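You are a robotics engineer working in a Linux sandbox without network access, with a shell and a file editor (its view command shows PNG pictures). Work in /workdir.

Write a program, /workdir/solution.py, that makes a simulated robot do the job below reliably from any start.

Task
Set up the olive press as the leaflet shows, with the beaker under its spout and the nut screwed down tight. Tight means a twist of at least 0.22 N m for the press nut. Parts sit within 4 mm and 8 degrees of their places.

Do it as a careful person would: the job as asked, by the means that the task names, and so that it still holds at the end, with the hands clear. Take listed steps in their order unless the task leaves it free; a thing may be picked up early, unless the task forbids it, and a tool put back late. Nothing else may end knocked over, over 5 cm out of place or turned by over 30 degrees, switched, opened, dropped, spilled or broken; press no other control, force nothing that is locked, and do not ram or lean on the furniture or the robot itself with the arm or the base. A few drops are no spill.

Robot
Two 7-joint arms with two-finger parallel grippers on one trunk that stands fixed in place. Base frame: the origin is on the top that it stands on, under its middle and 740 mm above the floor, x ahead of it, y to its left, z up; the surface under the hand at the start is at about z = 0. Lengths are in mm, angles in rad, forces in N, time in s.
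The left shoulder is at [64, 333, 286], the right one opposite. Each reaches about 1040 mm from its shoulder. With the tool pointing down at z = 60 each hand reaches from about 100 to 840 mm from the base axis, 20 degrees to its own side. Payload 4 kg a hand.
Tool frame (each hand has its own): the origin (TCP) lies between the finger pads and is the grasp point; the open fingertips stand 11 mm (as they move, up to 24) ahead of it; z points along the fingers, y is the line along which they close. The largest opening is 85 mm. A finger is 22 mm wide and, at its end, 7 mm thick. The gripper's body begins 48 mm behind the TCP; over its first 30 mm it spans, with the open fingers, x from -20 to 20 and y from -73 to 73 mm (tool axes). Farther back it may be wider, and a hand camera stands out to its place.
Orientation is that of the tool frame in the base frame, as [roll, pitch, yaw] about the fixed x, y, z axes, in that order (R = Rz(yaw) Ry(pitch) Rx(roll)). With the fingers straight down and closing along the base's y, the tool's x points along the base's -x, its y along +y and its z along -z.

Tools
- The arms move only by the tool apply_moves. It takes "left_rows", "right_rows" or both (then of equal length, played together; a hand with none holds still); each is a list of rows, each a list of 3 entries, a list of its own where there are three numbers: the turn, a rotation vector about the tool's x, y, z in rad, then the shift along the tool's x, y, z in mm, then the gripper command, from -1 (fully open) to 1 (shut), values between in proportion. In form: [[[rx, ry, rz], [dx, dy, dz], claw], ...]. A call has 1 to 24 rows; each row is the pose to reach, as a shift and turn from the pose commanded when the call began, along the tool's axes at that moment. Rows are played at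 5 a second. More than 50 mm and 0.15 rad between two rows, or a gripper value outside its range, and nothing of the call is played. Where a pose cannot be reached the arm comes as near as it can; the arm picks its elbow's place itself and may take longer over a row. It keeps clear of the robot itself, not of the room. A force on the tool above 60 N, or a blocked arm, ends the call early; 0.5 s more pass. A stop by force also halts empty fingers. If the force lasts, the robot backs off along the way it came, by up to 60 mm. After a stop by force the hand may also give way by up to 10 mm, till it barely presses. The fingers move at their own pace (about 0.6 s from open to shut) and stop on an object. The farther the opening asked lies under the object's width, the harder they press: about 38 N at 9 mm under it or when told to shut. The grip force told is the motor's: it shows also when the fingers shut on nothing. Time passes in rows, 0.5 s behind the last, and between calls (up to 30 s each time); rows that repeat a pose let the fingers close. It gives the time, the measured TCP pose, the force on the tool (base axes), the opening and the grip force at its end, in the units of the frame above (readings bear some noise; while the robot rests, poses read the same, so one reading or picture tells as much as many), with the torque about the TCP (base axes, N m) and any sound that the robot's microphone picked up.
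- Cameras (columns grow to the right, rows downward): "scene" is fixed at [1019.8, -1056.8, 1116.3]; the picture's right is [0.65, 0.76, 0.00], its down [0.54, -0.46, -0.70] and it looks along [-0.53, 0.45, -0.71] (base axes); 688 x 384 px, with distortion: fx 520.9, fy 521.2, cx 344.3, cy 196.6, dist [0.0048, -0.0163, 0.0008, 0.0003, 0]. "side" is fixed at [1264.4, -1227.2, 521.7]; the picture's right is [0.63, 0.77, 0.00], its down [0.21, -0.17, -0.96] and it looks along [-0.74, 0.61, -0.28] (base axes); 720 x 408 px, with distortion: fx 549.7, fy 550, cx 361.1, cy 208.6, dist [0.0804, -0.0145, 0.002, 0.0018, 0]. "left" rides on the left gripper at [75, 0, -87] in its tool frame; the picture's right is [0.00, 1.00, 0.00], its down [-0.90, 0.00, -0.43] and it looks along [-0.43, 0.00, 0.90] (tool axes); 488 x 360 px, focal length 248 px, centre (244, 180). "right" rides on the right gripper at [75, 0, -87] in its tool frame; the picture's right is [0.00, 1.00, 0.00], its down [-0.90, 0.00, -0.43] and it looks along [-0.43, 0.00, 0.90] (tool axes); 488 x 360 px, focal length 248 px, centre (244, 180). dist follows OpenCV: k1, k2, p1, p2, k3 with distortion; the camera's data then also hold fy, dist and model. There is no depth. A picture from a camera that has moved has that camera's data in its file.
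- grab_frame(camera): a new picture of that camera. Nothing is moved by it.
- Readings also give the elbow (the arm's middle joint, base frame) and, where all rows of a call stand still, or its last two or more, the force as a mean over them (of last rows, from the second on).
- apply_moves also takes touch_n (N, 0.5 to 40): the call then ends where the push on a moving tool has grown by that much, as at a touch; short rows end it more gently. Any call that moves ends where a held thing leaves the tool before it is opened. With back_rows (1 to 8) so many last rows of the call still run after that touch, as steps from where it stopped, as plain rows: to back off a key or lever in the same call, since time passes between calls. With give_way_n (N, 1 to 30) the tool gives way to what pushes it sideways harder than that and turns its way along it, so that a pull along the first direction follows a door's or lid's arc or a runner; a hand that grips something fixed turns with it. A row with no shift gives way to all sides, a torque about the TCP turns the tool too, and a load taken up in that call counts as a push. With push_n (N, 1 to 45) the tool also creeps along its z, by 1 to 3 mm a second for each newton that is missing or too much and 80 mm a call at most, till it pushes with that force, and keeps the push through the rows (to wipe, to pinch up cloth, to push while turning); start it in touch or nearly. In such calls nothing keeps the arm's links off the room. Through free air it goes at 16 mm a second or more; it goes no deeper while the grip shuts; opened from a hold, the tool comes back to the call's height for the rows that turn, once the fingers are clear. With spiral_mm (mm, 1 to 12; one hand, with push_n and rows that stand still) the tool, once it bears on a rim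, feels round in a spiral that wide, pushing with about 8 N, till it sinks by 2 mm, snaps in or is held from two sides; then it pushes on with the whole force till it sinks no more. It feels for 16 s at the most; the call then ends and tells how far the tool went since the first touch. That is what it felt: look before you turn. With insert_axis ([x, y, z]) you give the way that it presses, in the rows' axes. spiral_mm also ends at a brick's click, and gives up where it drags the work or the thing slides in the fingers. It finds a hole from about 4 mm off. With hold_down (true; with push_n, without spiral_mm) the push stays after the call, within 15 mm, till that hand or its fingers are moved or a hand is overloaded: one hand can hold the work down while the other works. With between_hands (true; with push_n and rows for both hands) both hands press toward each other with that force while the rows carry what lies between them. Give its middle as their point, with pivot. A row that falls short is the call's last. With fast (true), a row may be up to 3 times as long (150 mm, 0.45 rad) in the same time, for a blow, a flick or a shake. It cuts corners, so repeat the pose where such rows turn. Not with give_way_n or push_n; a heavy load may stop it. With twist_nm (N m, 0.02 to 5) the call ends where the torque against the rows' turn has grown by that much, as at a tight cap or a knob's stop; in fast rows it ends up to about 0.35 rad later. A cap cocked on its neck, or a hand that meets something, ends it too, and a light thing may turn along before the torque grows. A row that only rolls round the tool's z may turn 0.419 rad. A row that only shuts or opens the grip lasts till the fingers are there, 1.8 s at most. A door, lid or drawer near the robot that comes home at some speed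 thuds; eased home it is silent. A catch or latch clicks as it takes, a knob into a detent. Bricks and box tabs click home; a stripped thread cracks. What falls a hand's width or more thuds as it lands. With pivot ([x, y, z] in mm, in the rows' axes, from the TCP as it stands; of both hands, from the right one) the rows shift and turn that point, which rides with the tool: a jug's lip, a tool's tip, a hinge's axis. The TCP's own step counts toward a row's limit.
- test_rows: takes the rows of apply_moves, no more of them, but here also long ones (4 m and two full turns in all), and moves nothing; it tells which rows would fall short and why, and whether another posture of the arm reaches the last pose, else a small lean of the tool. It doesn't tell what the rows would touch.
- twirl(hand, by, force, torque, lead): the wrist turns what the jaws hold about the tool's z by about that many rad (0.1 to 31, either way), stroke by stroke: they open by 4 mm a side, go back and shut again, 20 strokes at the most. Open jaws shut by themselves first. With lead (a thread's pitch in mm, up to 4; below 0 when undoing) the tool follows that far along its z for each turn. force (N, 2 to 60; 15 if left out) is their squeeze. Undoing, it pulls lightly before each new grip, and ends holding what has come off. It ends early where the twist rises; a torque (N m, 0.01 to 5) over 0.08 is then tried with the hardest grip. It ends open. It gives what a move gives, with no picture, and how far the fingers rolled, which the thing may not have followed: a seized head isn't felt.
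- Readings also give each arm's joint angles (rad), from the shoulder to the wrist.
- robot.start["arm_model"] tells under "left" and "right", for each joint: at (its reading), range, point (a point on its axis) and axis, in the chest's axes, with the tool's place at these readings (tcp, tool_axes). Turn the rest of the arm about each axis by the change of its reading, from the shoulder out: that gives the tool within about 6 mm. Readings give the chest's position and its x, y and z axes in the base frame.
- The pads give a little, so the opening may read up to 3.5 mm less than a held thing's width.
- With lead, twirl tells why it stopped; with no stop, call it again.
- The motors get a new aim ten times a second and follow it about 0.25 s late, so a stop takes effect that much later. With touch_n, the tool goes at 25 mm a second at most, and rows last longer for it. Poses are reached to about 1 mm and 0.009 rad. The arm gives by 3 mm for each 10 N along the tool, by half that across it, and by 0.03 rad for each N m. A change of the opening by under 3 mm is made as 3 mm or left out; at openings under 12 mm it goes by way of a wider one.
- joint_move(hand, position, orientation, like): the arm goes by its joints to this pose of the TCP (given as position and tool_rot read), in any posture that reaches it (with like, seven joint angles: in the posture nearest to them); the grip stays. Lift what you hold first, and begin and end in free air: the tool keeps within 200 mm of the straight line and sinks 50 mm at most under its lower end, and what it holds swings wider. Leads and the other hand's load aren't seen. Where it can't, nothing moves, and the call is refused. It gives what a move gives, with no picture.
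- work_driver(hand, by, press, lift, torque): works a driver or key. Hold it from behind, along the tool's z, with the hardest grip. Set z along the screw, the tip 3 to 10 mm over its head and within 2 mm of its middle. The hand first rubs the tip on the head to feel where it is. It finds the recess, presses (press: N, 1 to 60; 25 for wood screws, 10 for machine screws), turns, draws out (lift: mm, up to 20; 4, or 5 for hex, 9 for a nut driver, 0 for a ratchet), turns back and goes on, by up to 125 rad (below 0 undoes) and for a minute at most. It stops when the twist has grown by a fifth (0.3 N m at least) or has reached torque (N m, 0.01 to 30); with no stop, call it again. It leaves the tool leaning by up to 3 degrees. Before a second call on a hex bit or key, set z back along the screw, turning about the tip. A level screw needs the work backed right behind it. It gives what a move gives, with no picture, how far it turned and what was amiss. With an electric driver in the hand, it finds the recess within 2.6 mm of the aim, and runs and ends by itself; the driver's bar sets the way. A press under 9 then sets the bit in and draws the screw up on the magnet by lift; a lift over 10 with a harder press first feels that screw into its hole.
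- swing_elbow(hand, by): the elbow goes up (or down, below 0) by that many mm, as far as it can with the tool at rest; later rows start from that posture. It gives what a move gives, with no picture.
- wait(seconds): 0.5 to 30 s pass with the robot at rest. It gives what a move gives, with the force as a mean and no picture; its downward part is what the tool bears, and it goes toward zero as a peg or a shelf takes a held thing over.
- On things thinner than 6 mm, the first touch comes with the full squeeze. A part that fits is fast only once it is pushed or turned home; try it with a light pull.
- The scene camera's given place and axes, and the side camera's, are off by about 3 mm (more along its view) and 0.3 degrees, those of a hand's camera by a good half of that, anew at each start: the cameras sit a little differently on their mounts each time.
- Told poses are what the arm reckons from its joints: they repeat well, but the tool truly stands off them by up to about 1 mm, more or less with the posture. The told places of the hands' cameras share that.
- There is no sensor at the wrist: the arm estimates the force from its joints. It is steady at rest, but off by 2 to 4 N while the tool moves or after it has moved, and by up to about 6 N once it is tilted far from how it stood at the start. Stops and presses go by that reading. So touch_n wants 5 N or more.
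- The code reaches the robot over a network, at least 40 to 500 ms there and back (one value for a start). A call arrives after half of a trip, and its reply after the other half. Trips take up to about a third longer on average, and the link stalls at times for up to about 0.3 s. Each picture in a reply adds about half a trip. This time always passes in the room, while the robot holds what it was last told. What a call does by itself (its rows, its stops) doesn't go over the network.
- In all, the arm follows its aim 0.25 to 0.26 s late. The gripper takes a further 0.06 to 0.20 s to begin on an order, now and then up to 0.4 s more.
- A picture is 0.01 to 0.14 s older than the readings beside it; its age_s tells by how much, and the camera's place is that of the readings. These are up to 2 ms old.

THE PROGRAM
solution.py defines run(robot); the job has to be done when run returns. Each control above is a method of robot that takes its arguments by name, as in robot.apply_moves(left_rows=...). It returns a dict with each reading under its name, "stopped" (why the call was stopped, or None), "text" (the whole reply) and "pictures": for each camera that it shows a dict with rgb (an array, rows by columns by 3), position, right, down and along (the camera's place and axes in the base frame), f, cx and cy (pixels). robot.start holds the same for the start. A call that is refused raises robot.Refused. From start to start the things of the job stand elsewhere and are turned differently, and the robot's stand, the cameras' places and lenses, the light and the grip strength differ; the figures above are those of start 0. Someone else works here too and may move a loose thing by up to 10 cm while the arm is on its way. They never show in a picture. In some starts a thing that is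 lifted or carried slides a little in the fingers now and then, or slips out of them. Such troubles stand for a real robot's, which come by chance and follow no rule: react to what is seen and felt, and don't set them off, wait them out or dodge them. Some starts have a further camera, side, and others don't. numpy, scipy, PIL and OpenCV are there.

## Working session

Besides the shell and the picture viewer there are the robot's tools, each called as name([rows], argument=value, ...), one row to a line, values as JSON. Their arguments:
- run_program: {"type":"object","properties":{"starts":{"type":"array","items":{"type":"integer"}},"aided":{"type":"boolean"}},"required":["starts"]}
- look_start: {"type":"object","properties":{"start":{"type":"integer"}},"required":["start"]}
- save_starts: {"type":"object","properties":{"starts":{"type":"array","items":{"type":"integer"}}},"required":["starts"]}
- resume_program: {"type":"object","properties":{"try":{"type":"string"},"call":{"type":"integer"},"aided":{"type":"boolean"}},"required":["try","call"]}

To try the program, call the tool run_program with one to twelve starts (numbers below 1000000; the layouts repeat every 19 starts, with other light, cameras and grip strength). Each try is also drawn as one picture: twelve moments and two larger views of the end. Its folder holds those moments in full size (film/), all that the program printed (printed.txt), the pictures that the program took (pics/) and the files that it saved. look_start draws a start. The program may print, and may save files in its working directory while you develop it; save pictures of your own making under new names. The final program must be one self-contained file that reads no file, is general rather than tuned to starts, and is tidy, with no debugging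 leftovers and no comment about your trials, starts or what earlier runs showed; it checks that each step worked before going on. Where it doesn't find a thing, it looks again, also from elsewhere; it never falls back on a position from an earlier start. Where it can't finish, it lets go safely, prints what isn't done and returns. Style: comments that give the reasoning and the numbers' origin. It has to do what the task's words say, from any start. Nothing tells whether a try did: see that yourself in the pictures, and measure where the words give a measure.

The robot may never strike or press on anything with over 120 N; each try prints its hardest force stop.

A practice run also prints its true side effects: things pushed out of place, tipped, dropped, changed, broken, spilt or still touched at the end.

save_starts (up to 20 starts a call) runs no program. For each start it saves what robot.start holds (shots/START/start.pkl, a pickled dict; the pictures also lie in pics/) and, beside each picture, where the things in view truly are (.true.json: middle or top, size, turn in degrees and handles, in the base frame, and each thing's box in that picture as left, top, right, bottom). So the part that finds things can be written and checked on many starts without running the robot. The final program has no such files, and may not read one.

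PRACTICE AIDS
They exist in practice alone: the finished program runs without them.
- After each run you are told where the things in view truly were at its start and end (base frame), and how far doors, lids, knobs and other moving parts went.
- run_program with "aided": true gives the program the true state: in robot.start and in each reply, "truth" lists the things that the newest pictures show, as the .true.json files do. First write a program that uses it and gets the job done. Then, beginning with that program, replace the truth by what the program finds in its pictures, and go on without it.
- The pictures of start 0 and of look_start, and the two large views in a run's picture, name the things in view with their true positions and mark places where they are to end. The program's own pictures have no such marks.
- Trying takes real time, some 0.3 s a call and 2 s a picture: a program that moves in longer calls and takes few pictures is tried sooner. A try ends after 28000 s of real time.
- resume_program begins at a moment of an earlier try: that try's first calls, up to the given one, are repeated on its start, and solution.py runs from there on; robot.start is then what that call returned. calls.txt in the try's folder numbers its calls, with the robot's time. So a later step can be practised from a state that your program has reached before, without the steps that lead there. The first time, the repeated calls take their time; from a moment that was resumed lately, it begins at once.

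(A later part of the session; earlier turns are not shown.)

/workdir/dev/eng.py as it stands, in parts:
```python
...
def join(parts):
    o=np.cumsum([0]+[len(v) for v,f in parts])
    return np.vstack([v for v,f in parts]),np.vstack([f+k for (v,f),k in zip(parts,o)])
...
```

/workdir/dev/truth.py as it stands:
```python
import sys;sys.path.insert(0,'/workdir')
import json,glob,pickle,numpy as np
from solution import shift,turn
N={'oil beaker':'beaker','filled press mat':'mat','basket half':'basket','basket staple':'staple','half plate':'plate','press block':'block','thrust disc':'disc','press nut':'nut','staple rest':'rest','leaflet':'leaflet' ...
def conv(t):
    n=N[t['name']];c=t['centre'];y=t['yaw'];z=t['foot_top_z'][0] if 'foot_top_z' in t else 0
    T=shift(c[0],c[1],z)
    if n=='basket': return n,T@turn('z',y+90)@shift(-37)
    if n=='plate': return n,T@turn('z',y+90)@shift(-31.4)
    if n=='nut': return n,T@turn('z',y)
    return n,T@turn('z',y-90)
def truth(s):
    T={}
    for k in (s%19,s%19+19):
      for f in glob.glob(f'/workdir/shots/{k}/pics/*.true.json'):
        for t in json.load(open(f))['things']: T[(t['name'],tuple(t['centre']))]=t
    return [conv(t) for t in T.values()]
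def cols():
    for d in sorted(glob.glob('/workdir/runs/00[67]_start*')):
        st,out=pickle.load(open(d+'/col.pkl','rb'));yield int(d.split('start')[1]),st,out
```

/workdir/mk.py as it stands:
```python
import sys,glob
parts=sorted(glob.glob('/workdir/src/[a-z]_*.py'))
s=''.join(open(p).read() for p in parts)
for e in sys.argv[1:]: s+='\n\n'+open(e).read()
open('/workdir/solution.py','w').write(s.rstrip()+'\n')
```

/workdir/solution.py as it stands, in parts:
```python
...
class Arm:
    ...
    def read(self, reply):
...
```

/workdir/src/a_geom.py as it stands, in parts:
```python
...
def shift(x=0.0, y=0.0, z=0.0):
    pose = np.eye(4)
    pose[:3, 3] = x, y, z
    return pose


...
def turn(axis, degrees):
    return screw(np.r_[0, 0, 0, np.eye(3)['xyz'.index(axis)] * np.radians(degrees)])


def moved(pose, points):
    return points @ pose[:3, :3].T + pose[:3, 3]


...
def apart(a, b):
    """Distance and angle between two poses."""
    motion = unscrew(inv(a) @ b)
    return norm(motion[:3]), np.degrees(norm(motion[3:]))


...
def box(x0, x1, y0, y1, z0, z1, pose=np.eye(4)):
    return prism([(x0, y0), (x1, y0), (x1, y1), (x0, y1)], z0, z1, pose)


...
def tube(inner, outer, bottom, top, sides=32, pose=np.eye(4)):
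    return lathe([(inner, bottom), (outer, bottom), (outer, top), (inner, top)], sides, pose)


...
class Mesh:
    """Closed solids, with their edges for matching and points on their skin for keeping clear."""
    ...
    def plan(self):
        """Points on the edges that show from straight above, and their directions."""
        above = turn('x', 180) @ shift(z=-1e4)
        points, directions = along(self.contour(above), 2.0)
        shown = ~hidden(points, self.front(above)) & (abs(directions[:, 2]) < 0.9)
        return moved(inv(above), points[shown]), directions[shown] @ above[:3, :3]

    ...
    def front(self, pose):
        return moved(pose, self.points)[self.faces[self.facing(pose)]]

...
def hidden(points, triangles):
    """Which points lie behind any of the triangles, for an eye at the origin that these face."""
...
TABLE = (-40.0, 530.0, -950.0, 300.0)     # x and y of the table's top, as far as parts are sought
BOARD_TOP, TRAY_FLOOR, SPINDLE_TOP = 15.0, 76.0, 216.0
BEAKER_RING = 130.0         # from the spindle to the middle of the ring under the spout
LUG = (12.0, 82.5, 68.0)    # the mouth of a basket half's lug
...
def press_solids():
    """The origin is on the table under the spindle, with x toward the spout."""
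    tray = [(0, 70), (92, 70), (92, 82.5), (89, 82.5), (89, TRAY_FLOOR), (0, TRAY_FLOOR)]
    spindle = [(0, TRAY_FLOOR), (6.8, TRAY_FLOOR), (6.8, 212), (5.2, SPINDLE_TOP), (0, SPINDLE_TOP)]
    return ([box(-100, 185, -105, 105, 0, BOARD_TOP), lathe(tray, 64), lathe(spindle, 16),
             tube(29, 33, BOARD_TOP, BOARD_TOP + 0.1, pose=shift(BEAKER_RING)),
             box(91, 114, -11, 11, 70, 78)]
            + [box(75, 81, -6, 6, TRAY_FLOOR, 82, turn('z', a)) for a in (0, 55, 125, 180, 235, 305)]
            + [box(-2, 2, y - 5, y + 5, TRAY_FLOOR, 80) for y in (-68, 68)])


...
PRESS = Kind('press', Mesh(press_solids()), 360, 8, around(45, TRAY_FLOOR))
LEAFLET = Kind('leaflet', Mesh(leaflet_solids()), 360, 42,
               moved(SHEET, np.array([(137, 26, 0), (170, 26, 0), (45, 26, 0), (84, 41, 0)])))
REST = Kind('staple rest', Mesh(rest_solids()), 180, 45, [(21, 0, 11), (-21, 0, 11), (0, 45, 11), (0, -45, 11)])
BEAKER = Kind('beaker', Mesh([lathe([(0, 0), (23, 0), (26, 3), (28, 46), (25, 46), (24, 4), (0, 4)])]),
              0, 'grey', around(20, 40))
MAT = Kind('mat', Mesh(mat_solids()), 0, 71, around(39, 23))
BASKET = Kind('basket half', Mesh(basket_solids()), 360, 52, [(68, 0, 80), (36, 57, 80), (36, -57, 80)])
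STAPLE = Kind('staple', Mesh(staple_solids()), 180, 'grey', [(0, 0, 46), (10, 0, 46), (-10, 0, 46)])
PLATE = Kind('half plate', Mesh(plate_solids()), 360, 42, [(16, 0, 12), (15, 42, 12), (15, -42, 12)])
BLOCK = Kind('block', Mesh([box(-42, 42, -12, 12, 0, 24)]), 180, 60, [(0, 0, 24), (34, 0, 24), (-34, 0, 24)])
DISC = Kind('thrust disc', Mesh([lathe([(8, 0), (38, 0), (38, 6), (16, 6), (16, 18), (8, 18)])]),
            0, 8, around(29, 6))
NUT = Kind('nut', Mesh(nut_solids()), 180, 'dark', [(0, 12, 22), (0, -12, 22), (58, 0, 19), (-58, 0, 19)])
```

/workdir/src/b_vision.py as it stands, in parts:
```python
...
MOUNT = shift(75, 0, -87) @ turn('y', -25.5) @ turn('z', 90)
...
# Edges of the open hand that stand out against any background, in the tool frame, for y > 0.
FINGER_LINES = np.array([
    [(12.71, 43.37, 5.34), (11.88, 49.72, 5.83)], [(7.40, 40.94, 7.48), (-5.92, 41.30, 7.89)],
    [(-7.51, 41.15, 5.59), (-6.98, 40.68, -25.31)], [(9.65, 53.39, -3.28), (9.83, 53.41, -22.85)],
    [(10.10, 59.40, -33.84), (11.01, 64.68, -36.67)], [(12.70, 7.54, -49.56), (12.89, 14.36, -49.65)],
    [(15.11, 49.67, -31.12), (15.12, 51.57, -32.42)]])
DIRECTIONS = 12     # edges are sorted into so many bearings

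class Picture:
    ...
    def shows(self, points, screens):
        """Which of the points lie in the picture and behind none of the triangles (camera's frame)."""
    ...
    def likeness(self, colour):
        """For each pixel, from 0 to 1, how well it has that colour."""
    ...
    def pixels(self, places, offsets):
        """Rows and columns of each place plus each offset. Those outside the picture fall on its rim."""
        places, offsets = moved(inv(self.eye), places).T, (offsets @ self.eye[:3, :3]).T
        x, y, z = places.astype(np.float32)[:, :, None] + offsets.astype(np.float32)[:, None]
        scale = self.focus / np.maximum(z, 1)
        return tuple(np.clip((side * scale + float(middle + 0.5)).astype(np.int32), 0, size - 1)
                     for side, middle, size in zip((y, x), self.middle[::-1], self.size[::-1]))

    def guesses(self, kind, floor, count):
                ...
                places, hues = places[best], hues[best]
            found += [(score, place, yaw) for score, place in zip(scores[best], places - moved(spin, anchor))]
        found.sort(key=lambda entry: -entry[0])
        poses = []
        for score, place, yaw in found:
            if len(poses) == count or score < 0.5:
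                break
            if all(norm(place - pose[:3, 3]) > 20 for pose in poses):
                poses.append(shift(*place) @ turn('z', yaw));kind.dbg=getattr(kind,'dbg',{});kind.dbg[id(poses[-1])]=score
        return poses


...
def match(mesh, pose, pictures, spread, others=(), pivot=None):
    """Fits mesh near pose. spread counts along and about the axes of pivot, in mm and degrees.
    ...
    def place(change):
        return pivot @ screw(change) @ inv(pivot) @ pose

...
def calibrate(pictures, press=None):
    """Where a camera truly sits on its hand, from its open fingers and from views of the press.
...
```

View /workdir/start0/pics/000_scene.png

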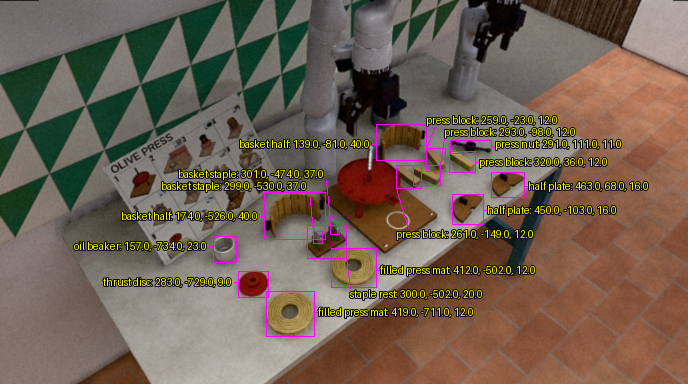

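```bash
cd /workdir; ls v pics runs/006_start0 runs/006_start0/* | head -80; cat dev/t_det2.py; cat dev/colv.py; cat dev/mont.py; cat dev/zoom.py; cat shots/0/pics/*scene.true.json | head -c 2500
```

```text
runs/006_start0/calls.txt
runs/006_start0/col.pkl
runs/006_start0/film.png
runs/006_start0/printed.txt
runs/006_start0/solution.py

pics:

runs/006_start0:
calls.txt
col.pkl
film
film.png
pics
printed.txt
solution.py

runs/006_start0/film:
00_0s.png
01_5s.png
02_12s.png
03_19s.png
04_24s.png
05_35s.png
06_35s.png
07_41s.png
08_46s.png
09_52s.png
10_60s.png
11_61s.png

runs/006_start0/pics:
000_left.json
000_left.png
000_right.json
000_right.png
000_scene.json
000_scene.png
000_side.json
000_side.png
003_left.json
003_left.png
007_right.json
007_right.png
011_right.json
011_right.png
014_right.json
014_right.png
018_right.json
018_right.png
021_right.json
021_right.png
025_right.json
025_right.png
030_right.json
030_right.png
033_left.json
033_left.png
037_left.json
037_left.png
040_left.json
040_left.png
046_left.json
046_left.png
050_left.json
050_left.png

v:
a.png
b.png
c.png
import pickle,glob,numpy as np,collections
np.set_printoptions(suppress=True,precision=2,linewidth=170)
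R=sum([pickle.load(open(f,'rb')) for f in glob.glob('det*.pkl')],[])
for n in 'press leaflet beaker mat basket plate block disc nut rest'.split():
    r=[x for x in R if x[2]==n]
    if n in('press','leaflet'):
        for s in sorted({x[0] for x in R}):
            q=sorted([x for x in r if x[0]==s],key=lambda x:-x[10]*x[7]-x[5]*.01)[:2]
            print(n,s,[(x[3][:2,3].round().tolist(),round(np.degrees(np.arctan2(x[3][1,0],x[3][0,0]))),np.round([x[4],x[5],x[7],x[8],x[9],x[10]],2).tolist()) for x in q])
        continue
    T=collections.defaultdict(list);F=[]
    for x in r:
        if x[8]<.6 or x[7]<.6: continue
        (T[(x[0],x[12])] if x[9]<6 else F).append(x)
    b=np.array([max([(x[10],x[5],x[4],x[7],x[9]) for x in v]) for v in T.values()])
    print(n,len(T),'true: multi',np.percentile(b[:,0],[0,10,50]),'single',np.percentile(b[:,1],[0,10,50]),'score',np.percentile(b[:,2],[0,10,50]),'col',b[:,3].min().round(2),'d',b[:,4].max().round(1))
    F.sort(key=lambda x:-x[10])
    print('    false',len(F),[(x[0],x[3][:2,3].round().tolist(),round(x[9]),np.round([x[4],x[5],x[10]],2).tolist()) for x in F[:4]])
import sys,pickle,cv2,numpy as np
st,out=pickle.load(open(sys.argv[1]+'/col.pkl','rb'))
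ims=[o['shot']['rgb'][:,:,::-1] for o in out]
while len(ims)%4: ims.append(ims[0]*0)
cv2.imwrite('/workdir/v/a.png',np.vstack([np.hstack(ims[i:i+4]) for i in range(0,len(ims),4)]))
import sys,cv2,numpy as np
# mont.py out cols scale files...
out,cols,sc=sys.argv[1],int(sys.argv[2]),float(sys.argv[3])
ims=[]
for f in sys.argv[4:]:
    i=cv2.imread(f);i=cv2.resize(i,None,fx=sc,fy=sc,interpolation=cv2.INTER_CUBIC if sc>1 else cv2.INTER_AREA)
    cv2.putText(i,f.split('/')[-1][:-4],(3,14),0,.5,(0,255,255),1);ims.append(i)
h=max(i.shape[0] for i in ims);w=max(i.shape[1] for i in ims)
ims=[cv2.copyMakeBorder(i,0,h-i.shape[0],0,w-i.shape[1],0) for i in ims]
while len(ims)%cols: ims.append(ims[0]*0)
cv2.imwrite(out,np.vstack([np.hstack(ims[i:i+cols]) for i in range(0,len(ims),cols)]))
import cv2,numpy as np
def zoom(rgb,x0,y0,x1,y1,k,gamma=1.0,pts=None,grid=10):
    im=rgb[y0:y1,x0:x1,::-1].astype(np.float32)/255
    im=(np.clip(cv2.resize(im,None,fx=k,fy=k,interpolation=cv2.INTER_CUBIC),0,1)**gamma*255).astype(np.uint8)
    im=np.ascontiguousarray(im)
    if grid:
        for x in range(-(-x0//grid)*grid,x1,grid):
            X=int((x-x0+.5)*k);cv2.line(im,(X,0),(X,6),(0,255,255))
            if x%(2*grid)==0: cv2.putText(im,str(x),(X-10,18),0,.35,(0,255,255))
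        for y in range(-(-y0//grid)*grid,y1,grid):
            Y=int((y-y0+.5)*k);cv2.line(im,(0,Y),(6,Y),(0,255,255))
            if y%(2*grid)==0: cv2.putText(im,str(y),(8,Y+4),0,.35,(0,255,255))
    if pts is not None:
        for u,v in pts:
            if np.isfinite(u+v) and abs(u)+abs(v)<5000:
                cv2.circle(im,(int(round(((u-x0+.5)*k-.5)*16)),int(round(((v-y0+.5)*k-.5)*16))),14,(0,255,0),-1,cv2.LINE_AA,4)
    return im
{"time_s": 0.0, "things": [{"name": "oil beaker", "centre": [157.0, -734.0, 23.0], "size": [56.0, 56.0, 46.0], "yaw": 96.0, "tilt": 0, "foot_top_z": [0.0, 46.0], "box": [213, 236, 236, 262]}, {"name": "filled press mat", "centre": [412.0, -502.0, 12.0], "size": [114.0, 114.0, 23.0], "yaw": 94.0, "tilt": 0, "foot_top_z": [0.0, 23.0], "box": [331, 248, 376, 287]}, {"name": "filled press mat", "centre": [419.0, -711.0, 12.0], "size": [114.0, 114.0, 23.0], "yaw": 91.0, "tilt": 0, "foot_top_z": [0.0, 23.0], "box": [266, 291, 314, 336]}, {"name": "basket half", "centre": [174.0, -526.0, 40.0], "size": [179.0, 69.0, 80.0], "yaw": 78.0, "tilt": 0, "foot_top_z": [0.0, 80.0], "box": [264, 192, 325, 239]}, {"name": "basket staple", "centre": [299.0, -530.0, 37.0], "size": [8.0, 34.0, 46.0], "yaw": 88.0, "tilt": 0, "foot_top_z": [14.0, 60.0], "box": [313, 231, 322, 243]}, {"name": "half plate", "centre": [450.0, -103.0, 16.0], "size": [122.0, 59.0, 32.0], "yaw": 102.0, "tilt": 0, "foot_top_z": [0.0, 32.0], "box": [452, 194, 483, 224]}, {"name": "basket half", "centre": [139.0, -81.0, 40.0], "size": [179.0, 69.0, 80.0], "yaw": 78.0, "tilt": 0, "foot_top_z": [0.0, 80.0], "box": [376, 124, 426, 160]}, {"name": "basket staple", "centre": [301.0, -474.0, 37.0], "size": [8.0, 34.0, 46.0], "yaw": 88.0, "tilt": 0, "foot_top_z": [14.0, 60.0], "box": [330, 221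, 339, 234]}, {"name": "half plate", "centre": [463.0, 68.0, 16.0], "size": [122.0, 59.0, 32.0], "yaw": 90.0, "tilt": 0, "foot_top_z": [0.0, 32.0], "box": [491, 172, 524, 197]}, {"name": "press block", "centre": [261.0, -149.0, 12.0], "size": [24.0, 84.0, 24.0], "yaw": 90.0, "tilt": 0, "foot_top_z": [0.0, 24.0], "box": [396, 165, 421, 188]}, {"name": "press block", "centre": [293.0, -98.0, 12.0], "size": [24.0, 84.0, 24.0], "yaw": 101.0, "tilt": 0, "foot_top_z": [0.0, 24.0], "box": [413, 165, 440, 185]}, {"name": "press block", "centre": [259.0, -23.0, 12.0], "size": [24.0, 84.0, 24.0], "yaw": 72.0, "tilt": 0, "foot_top_z": [0.0, 24.0], "box": [426, 148, 445, 171]}, {"name": "press block", "centre": [320.0, 36.0, 12.0], "size": [24.0, 84.0, 24.0], "yaw": 90.0, "tilt": 0, "foot_top_z": [0.0, 24.0], "box": [449, 151, 475, 172]}, {"name": "thrust disc", "centre": [283.0, -729.0, 9.0], "size": [76.0, 76.0, 18.0], "yaw": 103.0, "tilt": 0, "foot_top_z": [0.0, 18.0], "box": [238, 271, 268, 297]}, {"name": "press nut", "centre": [291.0, 111.0, 11.0], "size": [132.0, 34.0, 22.0], "yaw": -150.0, "tilt": 0, "foot_top_z": [0.0, 22.0],
```

```bash
cd /workdir; python3 dev/colv.py runs/006_start0; cat dev/t_det.py; cat dev/t_cal.py; cat runs/006_start0/calls.txt | head -20; ls runs/00[234]*/ | head -60
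```

```text
from truth import *
from solution import *
import solution as S,time,collections
np.set_printoptions(suppress=True,precision=2,linewidth=170)
K=dict(beaker=BEAKER,mat=MAT,basket=BASKET,plate=PLATE,block=BLOCK,disc=DISC,nut=NUT,rest=REST,leaflet=LEAFLET,press=PRESS)
res=[]
for s,st,out in cols():
    if len(sys.argv)>1 and str(s) not in sys.argv[1:]: continue
    t0=time.time();tr=[(n,T@shift(98) if n=='leaflet' else T) for n,T in truth(s)];M={}
    for a in ('right','left'):
        M[a],_,sh=calibrate([Picture(o['shot'],o['tool'],MOUNT,85.3) for o in out if o['arm']==a][:1])
    P=[Picture(o['shot'],o['tool'],M[o['arm']],85.3) for o in out if o['tag']=='s']
    for i,p in enumerate(P):
        for n,k in K.items():
            for g in p.guesses(k,0,6 if n=='block' else 3):
                sc=k.dbg[id(g)]
                T,sh,c=match(k.mesh,g,[p],[2,2,.3,.1,.1,3 if k.period else .01])
                col=p.likeness(k.colour)[p.pixels(T[None,:3,3],np.array(k.spots,float)@T[:3,:3].T)].mean()
                pts=moved(inv(p.eye)@T,k.mesh.plan[0]);vis=p.shows(pts,p.hand).mean()
                d=min([(norm((T-U)[:2,3]),j) for j,(m,U) in enumerate(tr) if m==n],default=(-1,-1))
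                T2,sh2,c2=match(k.mesh,T,P,[1,1,.3,.1,.1,1 if k.period else .01]) if sh>.45 else (T,0,0)
                res.append((s,i,n,T,sc,sh,c,col,vis,d[0],sh2,c2,d[1]))
    print(s,'t',time.time()-t0)
pickle.dump(res,open('det%s.pkl'%sys.argv[1],'wb'))
from truth import *
from solution import *
import solution as S
np.set_printoptions(suppress=True,precision=1,linewidth=190)
k=np.r_[1,1,1,1e3,1e3,1e3];A=[]
def camT(p):
    T=shift(*p['position']);T[:3,:3]=Rotation.from_matrix(np.array([p['right'],p['down'],p['along']]).T).as_matrix();return T
for s,st,out in cols():
    if s==0: continue
    for a in ('right','left'):
        O=[o for o in out if o['arm']==a]
        row=[]
        for mode in (0,1):
            tool=lambda o:o['tool'] if mode==0 else camT(o['shot'])@inv(MOUNT)
            Mf,_,sh=calibrate([Picture(o['shot'],tool(o),MOUNT,85.3) for o in O])
            P=[Picture(o['shot'],tool(o),Mf,85.3) for o in O]
            T,_,_=match(PRESS.mesh,shift(244,-350 if s in(8,9,18) else -300),P,[2,2,1,.1,.1,1])
            mount=lambda c:Mf@screw(c[:6])
            view=lambda p:(p,lambda c:inv(p.tool@mount(c))@T@screw(c[6:]),lambda at:p.outline(PRESS.mesh,at,[]))
            c,sh,n=fit([view(p) for p in P],np.r_[1,1,1,.004,.004,.004,1,1,1,.002,.002,.02])
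            row.append((c[:6]*k,unscrew(T@screw(c[6:]))*k,round(sh,3)))
        print(s,a[0],*row[0],'|',*row[1]);A.append(np.r_[row[0][0],row[0][1],row[0][2]*100,row[1][0],row[1][1],row[1][2]*100])
A=np.array(A);A[:,[7,20]]=(A[:,[7,20]]+25)%50-25
for i in (0,1): print(A[i::2].mean(0));print(A[i::2].std(0))
1 0.1 s test_rows
2 4.8 s apply_moves
3 5.0 s grab_frame
4 5.3 s test_rows
5 9.2 s apply_moves
6 9.3 s grab_frame
7 9.6 s test_rows
8 11.8 s apply_moves
9 12.0 s grab_frame
10 12.3 s test_rows
11 14.8 s apply_moves
12 15.0 s grab_frame
13 15.3 s test_rows
14 19.0 s apply_moves
15 19.1 s grab_frame
16 19.4 s test_rows
17 23.7 s apply_moves
18 23.9 s grab_frame
19 24.2 s test_rows
20 28.3 s apply_moves
runs/002_start0/:
calls.txt
film
film.png
leaf0.json
leaf0.png
leaf1.json
leaf1.png
leaf10.json
leaf10.png
leaf11.json
leaf11.png
leaf2.json
leaf2.png
leaf3.json
leaf3.png
leaf4.json
leaf4.png
leaf5.json
leaf5.png
leaf6.json
leaf6.png
leaf7.json
leaf7.png
leaf8.json
leaf8.png
leaf9.json
leaf9.png
pics
printed.txt
solution.py

runs/003_start0/:
bask0.json
bask0.png
bask180.json
bask180.png
bask270.json
bask270.png
bask90.json
bask90.png
baskside.json
baskside.png
baskside2.json
baskside2.png
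baskside3.json
baskside3.png
beak0.json
beak0.png
beak180.json
beak180.png
block0.json
block0.png
block180.json
block180.png
calls.txt
disc0.json
disc0.png
disc180.json
disc180.png
```

View /workdir/v/a.png

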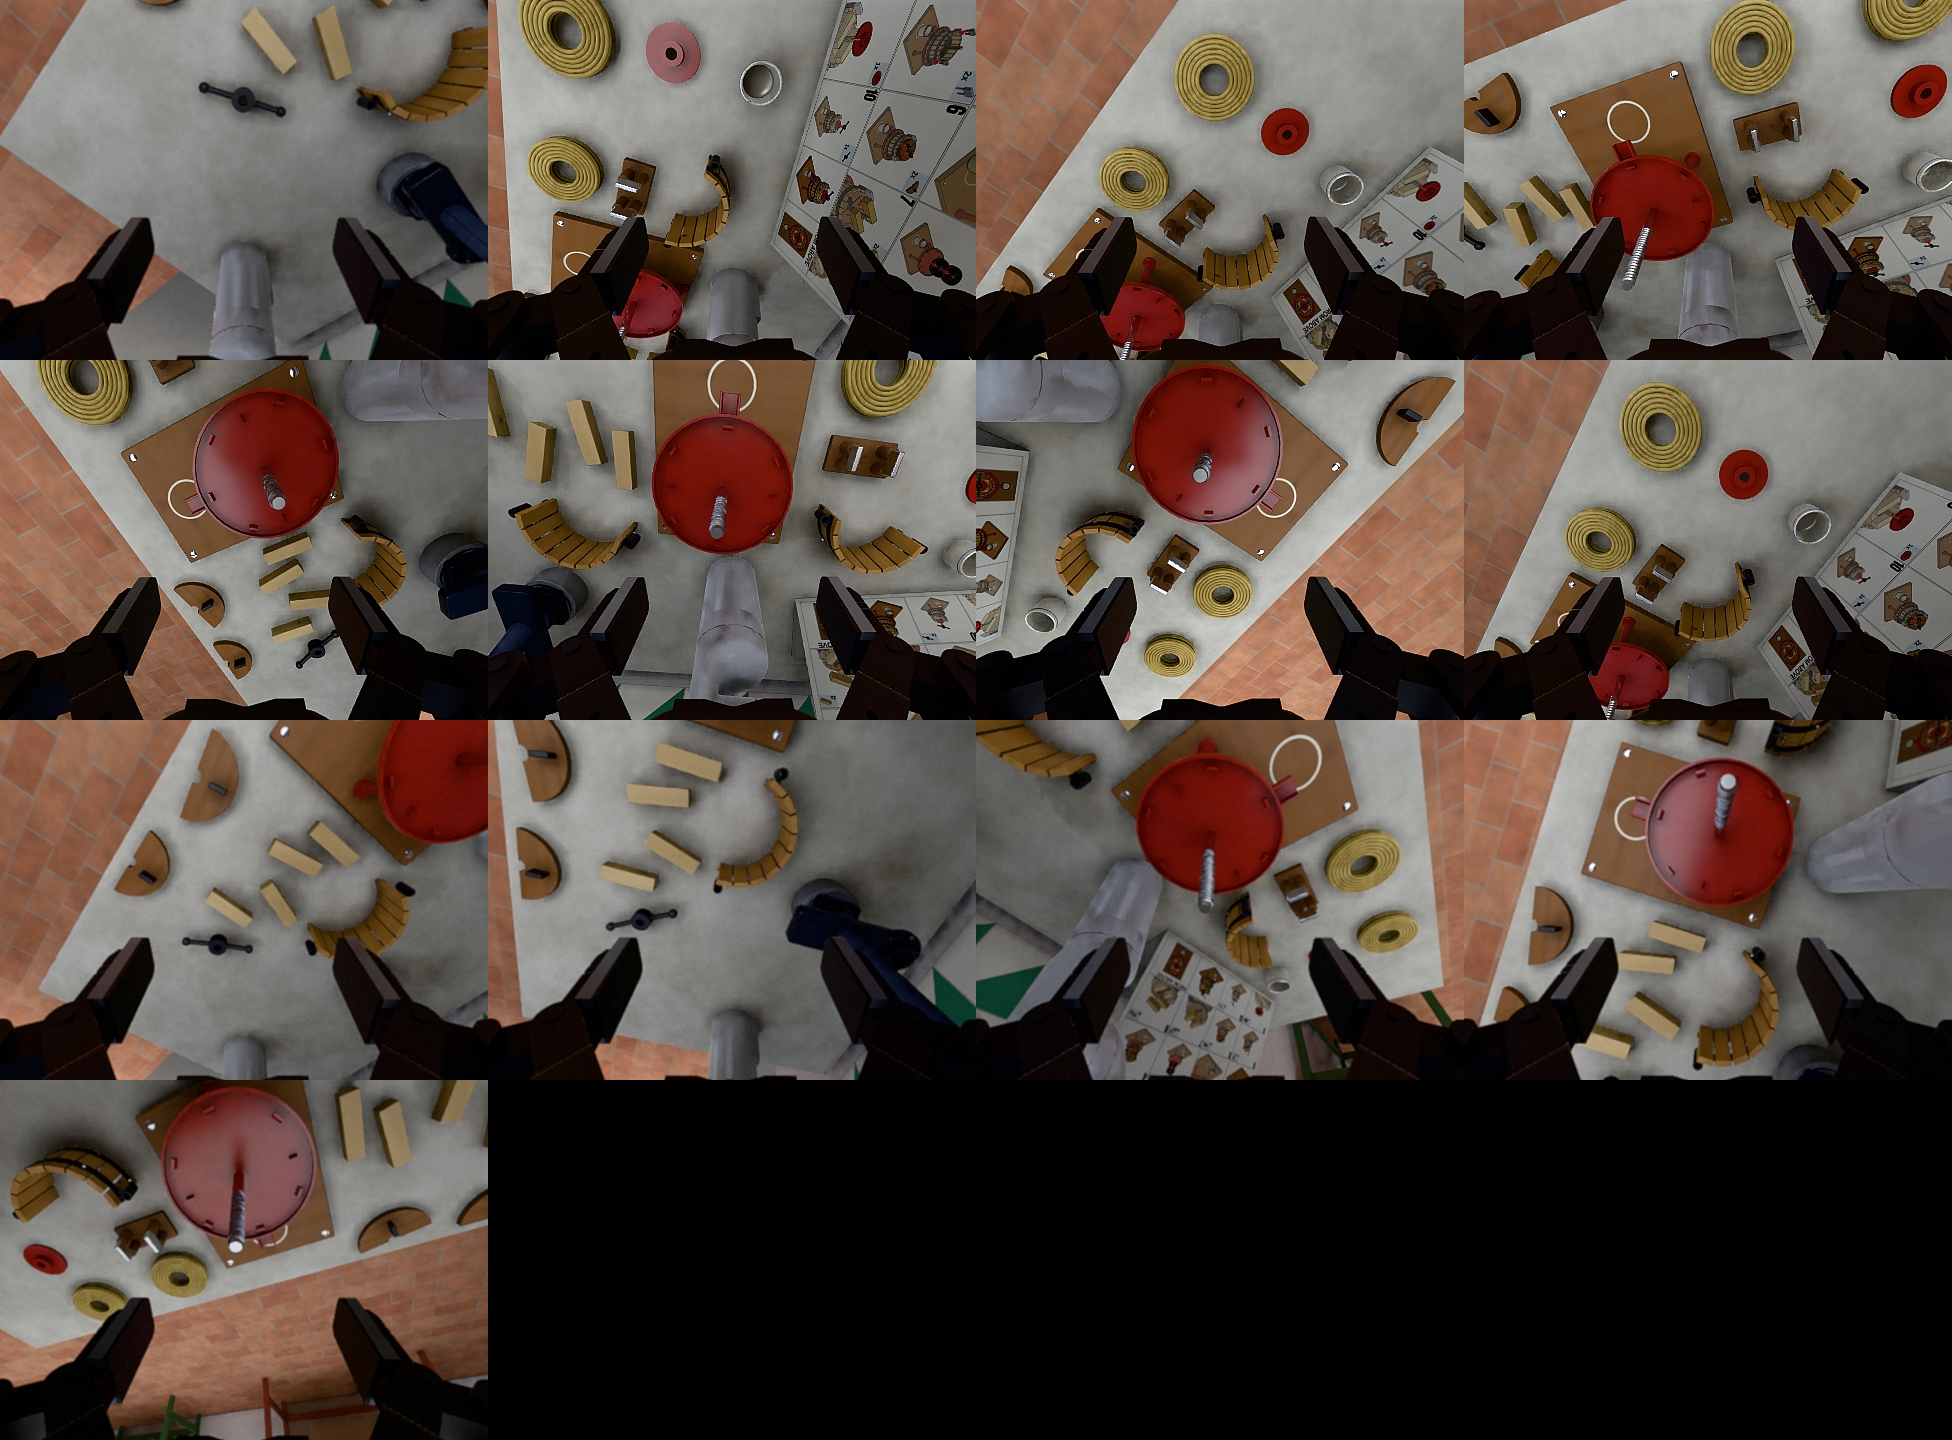

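```bash
cd /workdir; python3 - <<'E'
import re
p='src/a_geom.py';s=open(p).read()
s=s.replace("BOARD_TOP, TRAY_FLOOR, SPINDLE_TOP = 15.0, 76.0, 216.0","BOARD_TOP, TRAY_FLOOR, SPINDLE_TOP = 15.0, 75.5, 216.5")
s=s.replace("BEAKER_RING = 130.0 ","BEAKER_RING = 128.4 ")
s=s.replace("(92, 82.5), (89, 82.5)","(92, 83), (89, 83)").replace("(6.8, 212), (5.2, SPINDLE_TOP)","(6.8, 211), (5.1, SPINDLE_TOP)")
s=s.replace("box(91, 114, -11, 11, 70, 78)","box(91, 113.5, -10.5, 10.5, 68, 77)").replace("box(75, 81, -6, 6, TRAY_FLOOR, 82,","box(74.5, 80.5, -6, 6, TRAY_FLOOR, 82,").replace("TRAY_FLOOR, 80) for y","TRAY_FLOOR, 79) for y")
open(p,'w').write(s)
p='src/b_vision.py';s=open(p).read()
a=s.index("FINGER_LINES = np.array([");b=s.index("DIRECTIONS = 12")
s=s[:a]+'''FINGER_LINES = np.array([
    [(12.38, 43.37, 5.10), (11.93, 49.73, 5.75)], [(7.41, 41.47, 7.57), (-5.92, 41.59, 7.55)],
    [(-7.43, 41.29, 5.59), (-7.19, 40.95, -25.31)], [(9.84, 53.59, -3.28), (9.99, 53.68, -22.85)],
    [(10.07, 59.18, -34.31), (10.68, 64.58, -36.94)], [(12.91, 7.52, -50.58), (13.07, 14.34, -50.65)],
    [(14.74, 49.76, -31.12), (15.09, 51.38, -32.63)]])
'''+s[b:]
s=s.replace(";kind.dbg=getattr(kind,'dbg',{});kind.dbg[id(poses[-1])]=score","")
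open(p,'w').write(s)
E
cat > src/d_scene.py <<'E'
# ------------------------------------------------------------------------------------------ scene

# In the order in which they are sought: a large thing, once known, explains away what looks like
# a small one on it.
STOCK = {PRESS: 1, LEAFLET: 1, BASKET: 2, MAT: 2, REST: 1, STAPLE: 2, PLATE: 2, DISC: 1, BLOCK: 4, NUT: 1, BEAKER: 1}
# The arms' columns, and the trunk's pole with its clamp.
STAND = Mesh([tube(0, 48, 0, 330, 16, shift(62, y)) for y in (-331, 331)]
             + [tube(0, 62, 0, 130, 16), tube(0, 40, 130, 330, 16)])
FROM_ABOVE = turn('x', 180) @ shift(z=-1e5)
SURE = 0.6          # of a part's edges so many are met where it truly lies, mostly about 0.9


@dataclass(eq=False)
class Thing:
    kind: Kind
    pose: np.ndarray
    loose: bool = True      # it lies about on the table, where someone may move it

    @property
    def middle(self):
        return moved(self.pose, (self.kind.mesh.points.min(0) + self.kind.mesh.points.max(0)) / 2)


def standing(kind, mm, degrees):
    """The spread for a thing that stands flat on a known floor."""
    return mm, mm, 0.3, 0.1, 0.1, degrees if kind.period else 0.01


class Scene:
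    """What is known to be where."""

    def __init__(self):
        self.things = []

    def all(self, kind):
        return [thing for thing in self.things if thing.kind is kind]

    def lacks(self, kind):
        return len(self.all(kind)) < STOCK[kind]

    def others(self, thing=None):
        return [(STAND, np.eye(4))] + [(other.kind.mesh, other.pose) for other in self.things if other is not thing]

    def cloud(self, thing=None):
        """Points on everything but thing."""
        return np.vstack([moved(pose, mesh.skin) for mesh, pose in self.others(thing)])

    def sight(self, thing, pictures, spread, least=0.6):
        """Fits thing in those pictures that should show at least that part of it.

        Returns its pose and the share of its edges met, which is None if no picture shows it.
        """
        kind, others = thing.kind, self.others(thing)

        def shown(picture, points):
            eye = inv(picture.eye)
            screens = np.vstack([picture.hand] + [mesh.front(eye @ pose) for mesh, pose in others])
            return picture.shows(moved(eye @ thing.pose, points), screens)

        pictures = [picture for picture in pictures if shown(picture, kind.mesh.plan[0]).mean() >= least]
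        if not pictures:
            return thing.pose, None
        pose, share, _ = match(kind.mesh, thing.pose, pictures, spread, others)
        spots = np.array(kind.spots, float)
        hues = np.concatenate([picture.likeness(kind.colour)[picture.pixels(moved(pose, spots), np.zeros((1, 3)))]
                               [shown(picture, spots + [0, 0, 0.5]), 0] for picture in pictures])
        return pose, share * (len(hues) == 0 or hues.mean() > 0.5)

    def covered(self, thing):
        """Whether something else is known to stand in its place."""
        below = moved(thing.pose, np.array(thing.kind.spots, float)) * [1, 1, 0]
        screens = [mesh.front(FROM_ABOVE @ pose) for mesh, pose in self.others(thing)
                   if not (thing.kind is STAPLE and mesh is REST.mesh)]
        return hidden(moved(FROM_ABOVE, below), np.vstack(screens)).any()

    def discover(self, kind, pictures):
        if kind is STAPLE:      # too small to be found alone: they stand in the sockets of their rest
            guesses = [(pictures, rest.pose @ shift(0, y, 14)) for rest in self.all(REST) for y in (-28, 28)]
        else:
            guesses = [([picture], pose) for picture in pictures for pose in picture.guesses(kind, 0, STOCK[kind] + 2)]
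        least = 0.35 if kind is LEAFLET else 0.6
        found = []
        for first, pose in guesses:
            thing = Thing(kind, pose, loose=kind not in (PRESS, LEAFLET))
            if self.covered(thing) or any(apart(pose, other.pose)[0] < 4 for share, other in found if share > SURE):
                continue
            thing.pose, share = self.sight(thing, first, standing(kind, 2, 3), least)
            if share and share > 0.45:
                thing.pose, share = self.sight(thing, pictures, standing(kind, 1, 1), least)
                found.append((share or 0, thing))
        for share, thing in sorted(found, key=lambda entry: -entry[0]):
            if share > SURE and self.lacks(kind) and not self.covered(thing):
                self.things.append(thing)

    def review(self, pictures):
        """Follows the loose things, forgets those that are gone and seeks all that are lacking."""
        for thing in [thing for thing in self.things if thing.loose]:
            pose, share = self.sight(thing, pictures, standing(thing.kind, 1.5, 2))
            if share is not None:
                thing.pose = pose
                if share < SURE - 0.1:
                    self.things.remove(thing)
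        for kind in STOCK:
            if self.lacks(kind):
                self.discover(kind, pictures)


E
python3 mk.py; cat > dev/t_scene.py <<'E'
from truth import *
from solution import *
import time
np.set_printoptions(suppress=True,precision=1,linewidth=170)
K=dict(beaker=BEAKER,mat=MAT,basket=BASKET,plate=PLATE,block=BLOCK,disc=DISC,nut=NUT,rest=REST,leaflet=LEAFLET,press=PRESS,staple=STAPLE)
for s,st,out in cols():
    if len(sys.argv)>1 and str(s) not in sys.argv[1:]: continue
    t0=time.time();tr=[(K[n],T@shift(98) if n=='leaflet' else T) for n,T in truth(s)];M={}
    for a in ('right','left'):
        M[a],_,sh=calibrate([Picture(o['shot'],o['tool'],MOUNT,85.3) for o in out if o['arm']==a][:1])
    P=[Picture(o['shot'],o['tool'],M[o['arm']],85.3) for o in out if o['tag']=='s']
    sc=Scene();sc.review(P)
    print(s,'t %.1f'%(time.time()-t0),'lacks',[k.name for k in STOCK if sc.lacks(k)],' '.join('%s %.1f/%.2f'%(t.kind.name[:3],min([norm((t.pose-U)[:2,3]) for k,U in tr if k is t.kind],default=-1),sc.sight(t,P,standing(t.kind,1,1),.35)[1]) for t in sc.things))
E
cd dev; export OMP_NUM_THREADS=1; (python3 t_scene.py 0 1 2 4 6 > /tmp/a.txt & python3 t_scene.py 8 9 12 13 15 18 > /tmp/b.txt; wait); cat /tmp/a.txt /tmp/b.txt
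```

```text
0 t 13.2 lacks ['leaflet'] pre -1.0/0.91 bas 0.3/0.93 bas 1.7/0.84 mat 0.9/0.89 mat 1.4/0.87 sta 1.0/0.95 sta 0.4/0.91 sta 0.9/0.82 hal 1.3/0.86 hal 1.6/0.87 thr 0.3/0.97 blo 1.1/0.95 blo 1.1/0.92 blo 0.9/0.90 blo 1.2/0.80 nut 1.0/0.87 bea 0.8/0.92
1 t 14.0 lacks [] pre -1.0/0.78 lea -1.0/0.90 bas 0.7/0.92 bas 1.2/0.89 mat 0.3/0.91 mat 0.7/0.88 sta 1.4/0.85 sta 0.5/0.89 sta 0.7/0.87 hal 2.2/0.96 hal 2.5/0.83 thr 0.8/0.99 blo 0.8/0.91 blo 0.8/0.92 blo 0.7/0.90 blo 1.0/0.88 nut 1.7/0.97 bea 0.3/0.94
2 t 14.9 lacks ['leaflet'] pre -1.0/0.90 bas 0.8/0.93 bas 1.0/0.91 mat 0.3/0.93 mat 0.2/0.90 sta 0.6/0.89 sta 0.3/0.91 sta 0.7/0.81 hal 1.4/0.95 hal 2.1/0.94 thr 0.3/0.98 blo 1.7/0.99 blo 1.4/0.96 blo 0.6/0.95 blo 1.6/0.92 nut 1.0/0.98 bea 0.2/0.92
4 t 11.6 lacks ['leaflet'] pre -1.0/0.82 bas 0.4/0.90 bas 1.1/0.79 mat 0.8/0.94 mat 0.8/0.88 sta 1.1/0.93 sta 0.1/0.88 sta 1.3/0.79 hal 0.8/0.78 hal 0.8/0.78 thr 0.4/0.95 blo 0.9/0.92 blo 0.3/0.93 blo 0.2/0.92 blo 0.3/0.78 nut 0.5/0.80 bea 0.3/0.88
6 t 11.9 lacks [] pre -1.0/0.80 lea -1.0/0.88 bas 0.4/0.80 bas 0.8/0.77 mat 0.6/0.81 mat 0.3/0.79 sta 1.0/0.77 sta 0.5/0.82 sta 0.5/0.74 hal 0.7/0.96 hal 1.2/0.88 thr 0.8/0.68 blo 0.4/0.94 blo 0.5/0.91 blo 0.6/0.92 blo 0.6/0.87 nut 0.3/0.96 bea 0.2/0.84
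12 t 17.6 lacks [] pre -1.0/0.93 lea -1.0/0.81 bas 0.2/0.94 bas 0.3/0.94 mat 0.5/0.88 mat 0.5/0.86 sta 0.9/0.93 sta 0.7/0.95 sta 0.9/0.90 hal 0.7/0.96 hal 0.9/0.94 thr 0.4/0.98 blo 0.3/0.99 blo 0.2/0.96 blo 0.5/0.95 blo 0.7/0.94 nut 0.2/0.98 bea 0.3/0.92
13 t 14.8 lacks [] pre -1.0/0.81 lea 2.8/0.86 bas 0.9/0.90 bas 1.7/0.87 mat 0.8/0.89 mat 0.8/0.80 sta 0.5/0.93 sta 0.7/0.89 sta 1.4/0.85 hal 1.9/0.92 hal 1.1/0.85 thr 0.5/0.95 blo 1.1/0.97 blo 1.0/0.97 blo 1.0/0.93 blo 1.9/0.90 nut 1.7/0.91 bea 0.5/0.92
15 t 14.3 lacks [] pre -1.0/0.81 lea -1.0/0.96 bas 1.4/0.94 bas 1.9/0.92 mat 1.0/0.89 mat 0.8/0.87 sta 1.4/0.89 sta 0.6/0.92 sta 0.8/0.89 hal 1.2/0.95 hal 0.4/0.90 thr 0.4/0.98 blo 1.1/0.96 blo 1.5/0.80 blo 1.0/0.79 blo 0.5/0.78 nut 0.4/0.92 bea 1.2/0.96
18 t 13.3 lacks ['leaflet'] pre -1.0/0.75 bas 1.8/0.92 bas 1.4/0.84 mat 1.8/0.87 mat 1.8/0.75 sta 1.3/0.80 sta 1.9/0.86 sta 1.1/0.81 hal 0.4/0.94 hal 1.0/0.88 thr 1.4/0.85 blo 1.3/0.96 blo 1.1/0.97 blo 0.9/0.95 blo 0.4/0.93 nut 0.4/0.97 bea 1.0/0.89
8 t 13.3 lacks ['leaflet'] pre -1.0/0.69 bas 1.5/0.90 bas 0.1/0.78 mat 0.2/0.74 mat 0.6/0.73 sta 0.9/0.79 sta 0.9/0.84 sta 0.9/0.74 hal 1.7/0.95 hal 0.8/0.79 thr 0.8/0.73 blo 1.2/0.94 blo 0.9/0.88 blo 0.7/0.82 blo 1.0/0.81 nut 0.5/0.90 bea 1.1/0.80
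9 t 16.7 lacks ['leaflet'] pre -1.0/0.89 bas 0.9/0.94 bas 1.5/0.74 mat 0.8/0.96 mat 0.4/0.92 sta -1.0/0.92 sta 1.0/0.88 sta 0.6/0.89 hal 2.6/0.97 hal 1.9/0.65 thr 0.7/0.92 blo 1.1/0.73 blo 2.3/0.88 blo 2.2/0.91 blo 2.0/0.87 nut 2.4/0.91 bea 1.3/0.92
```

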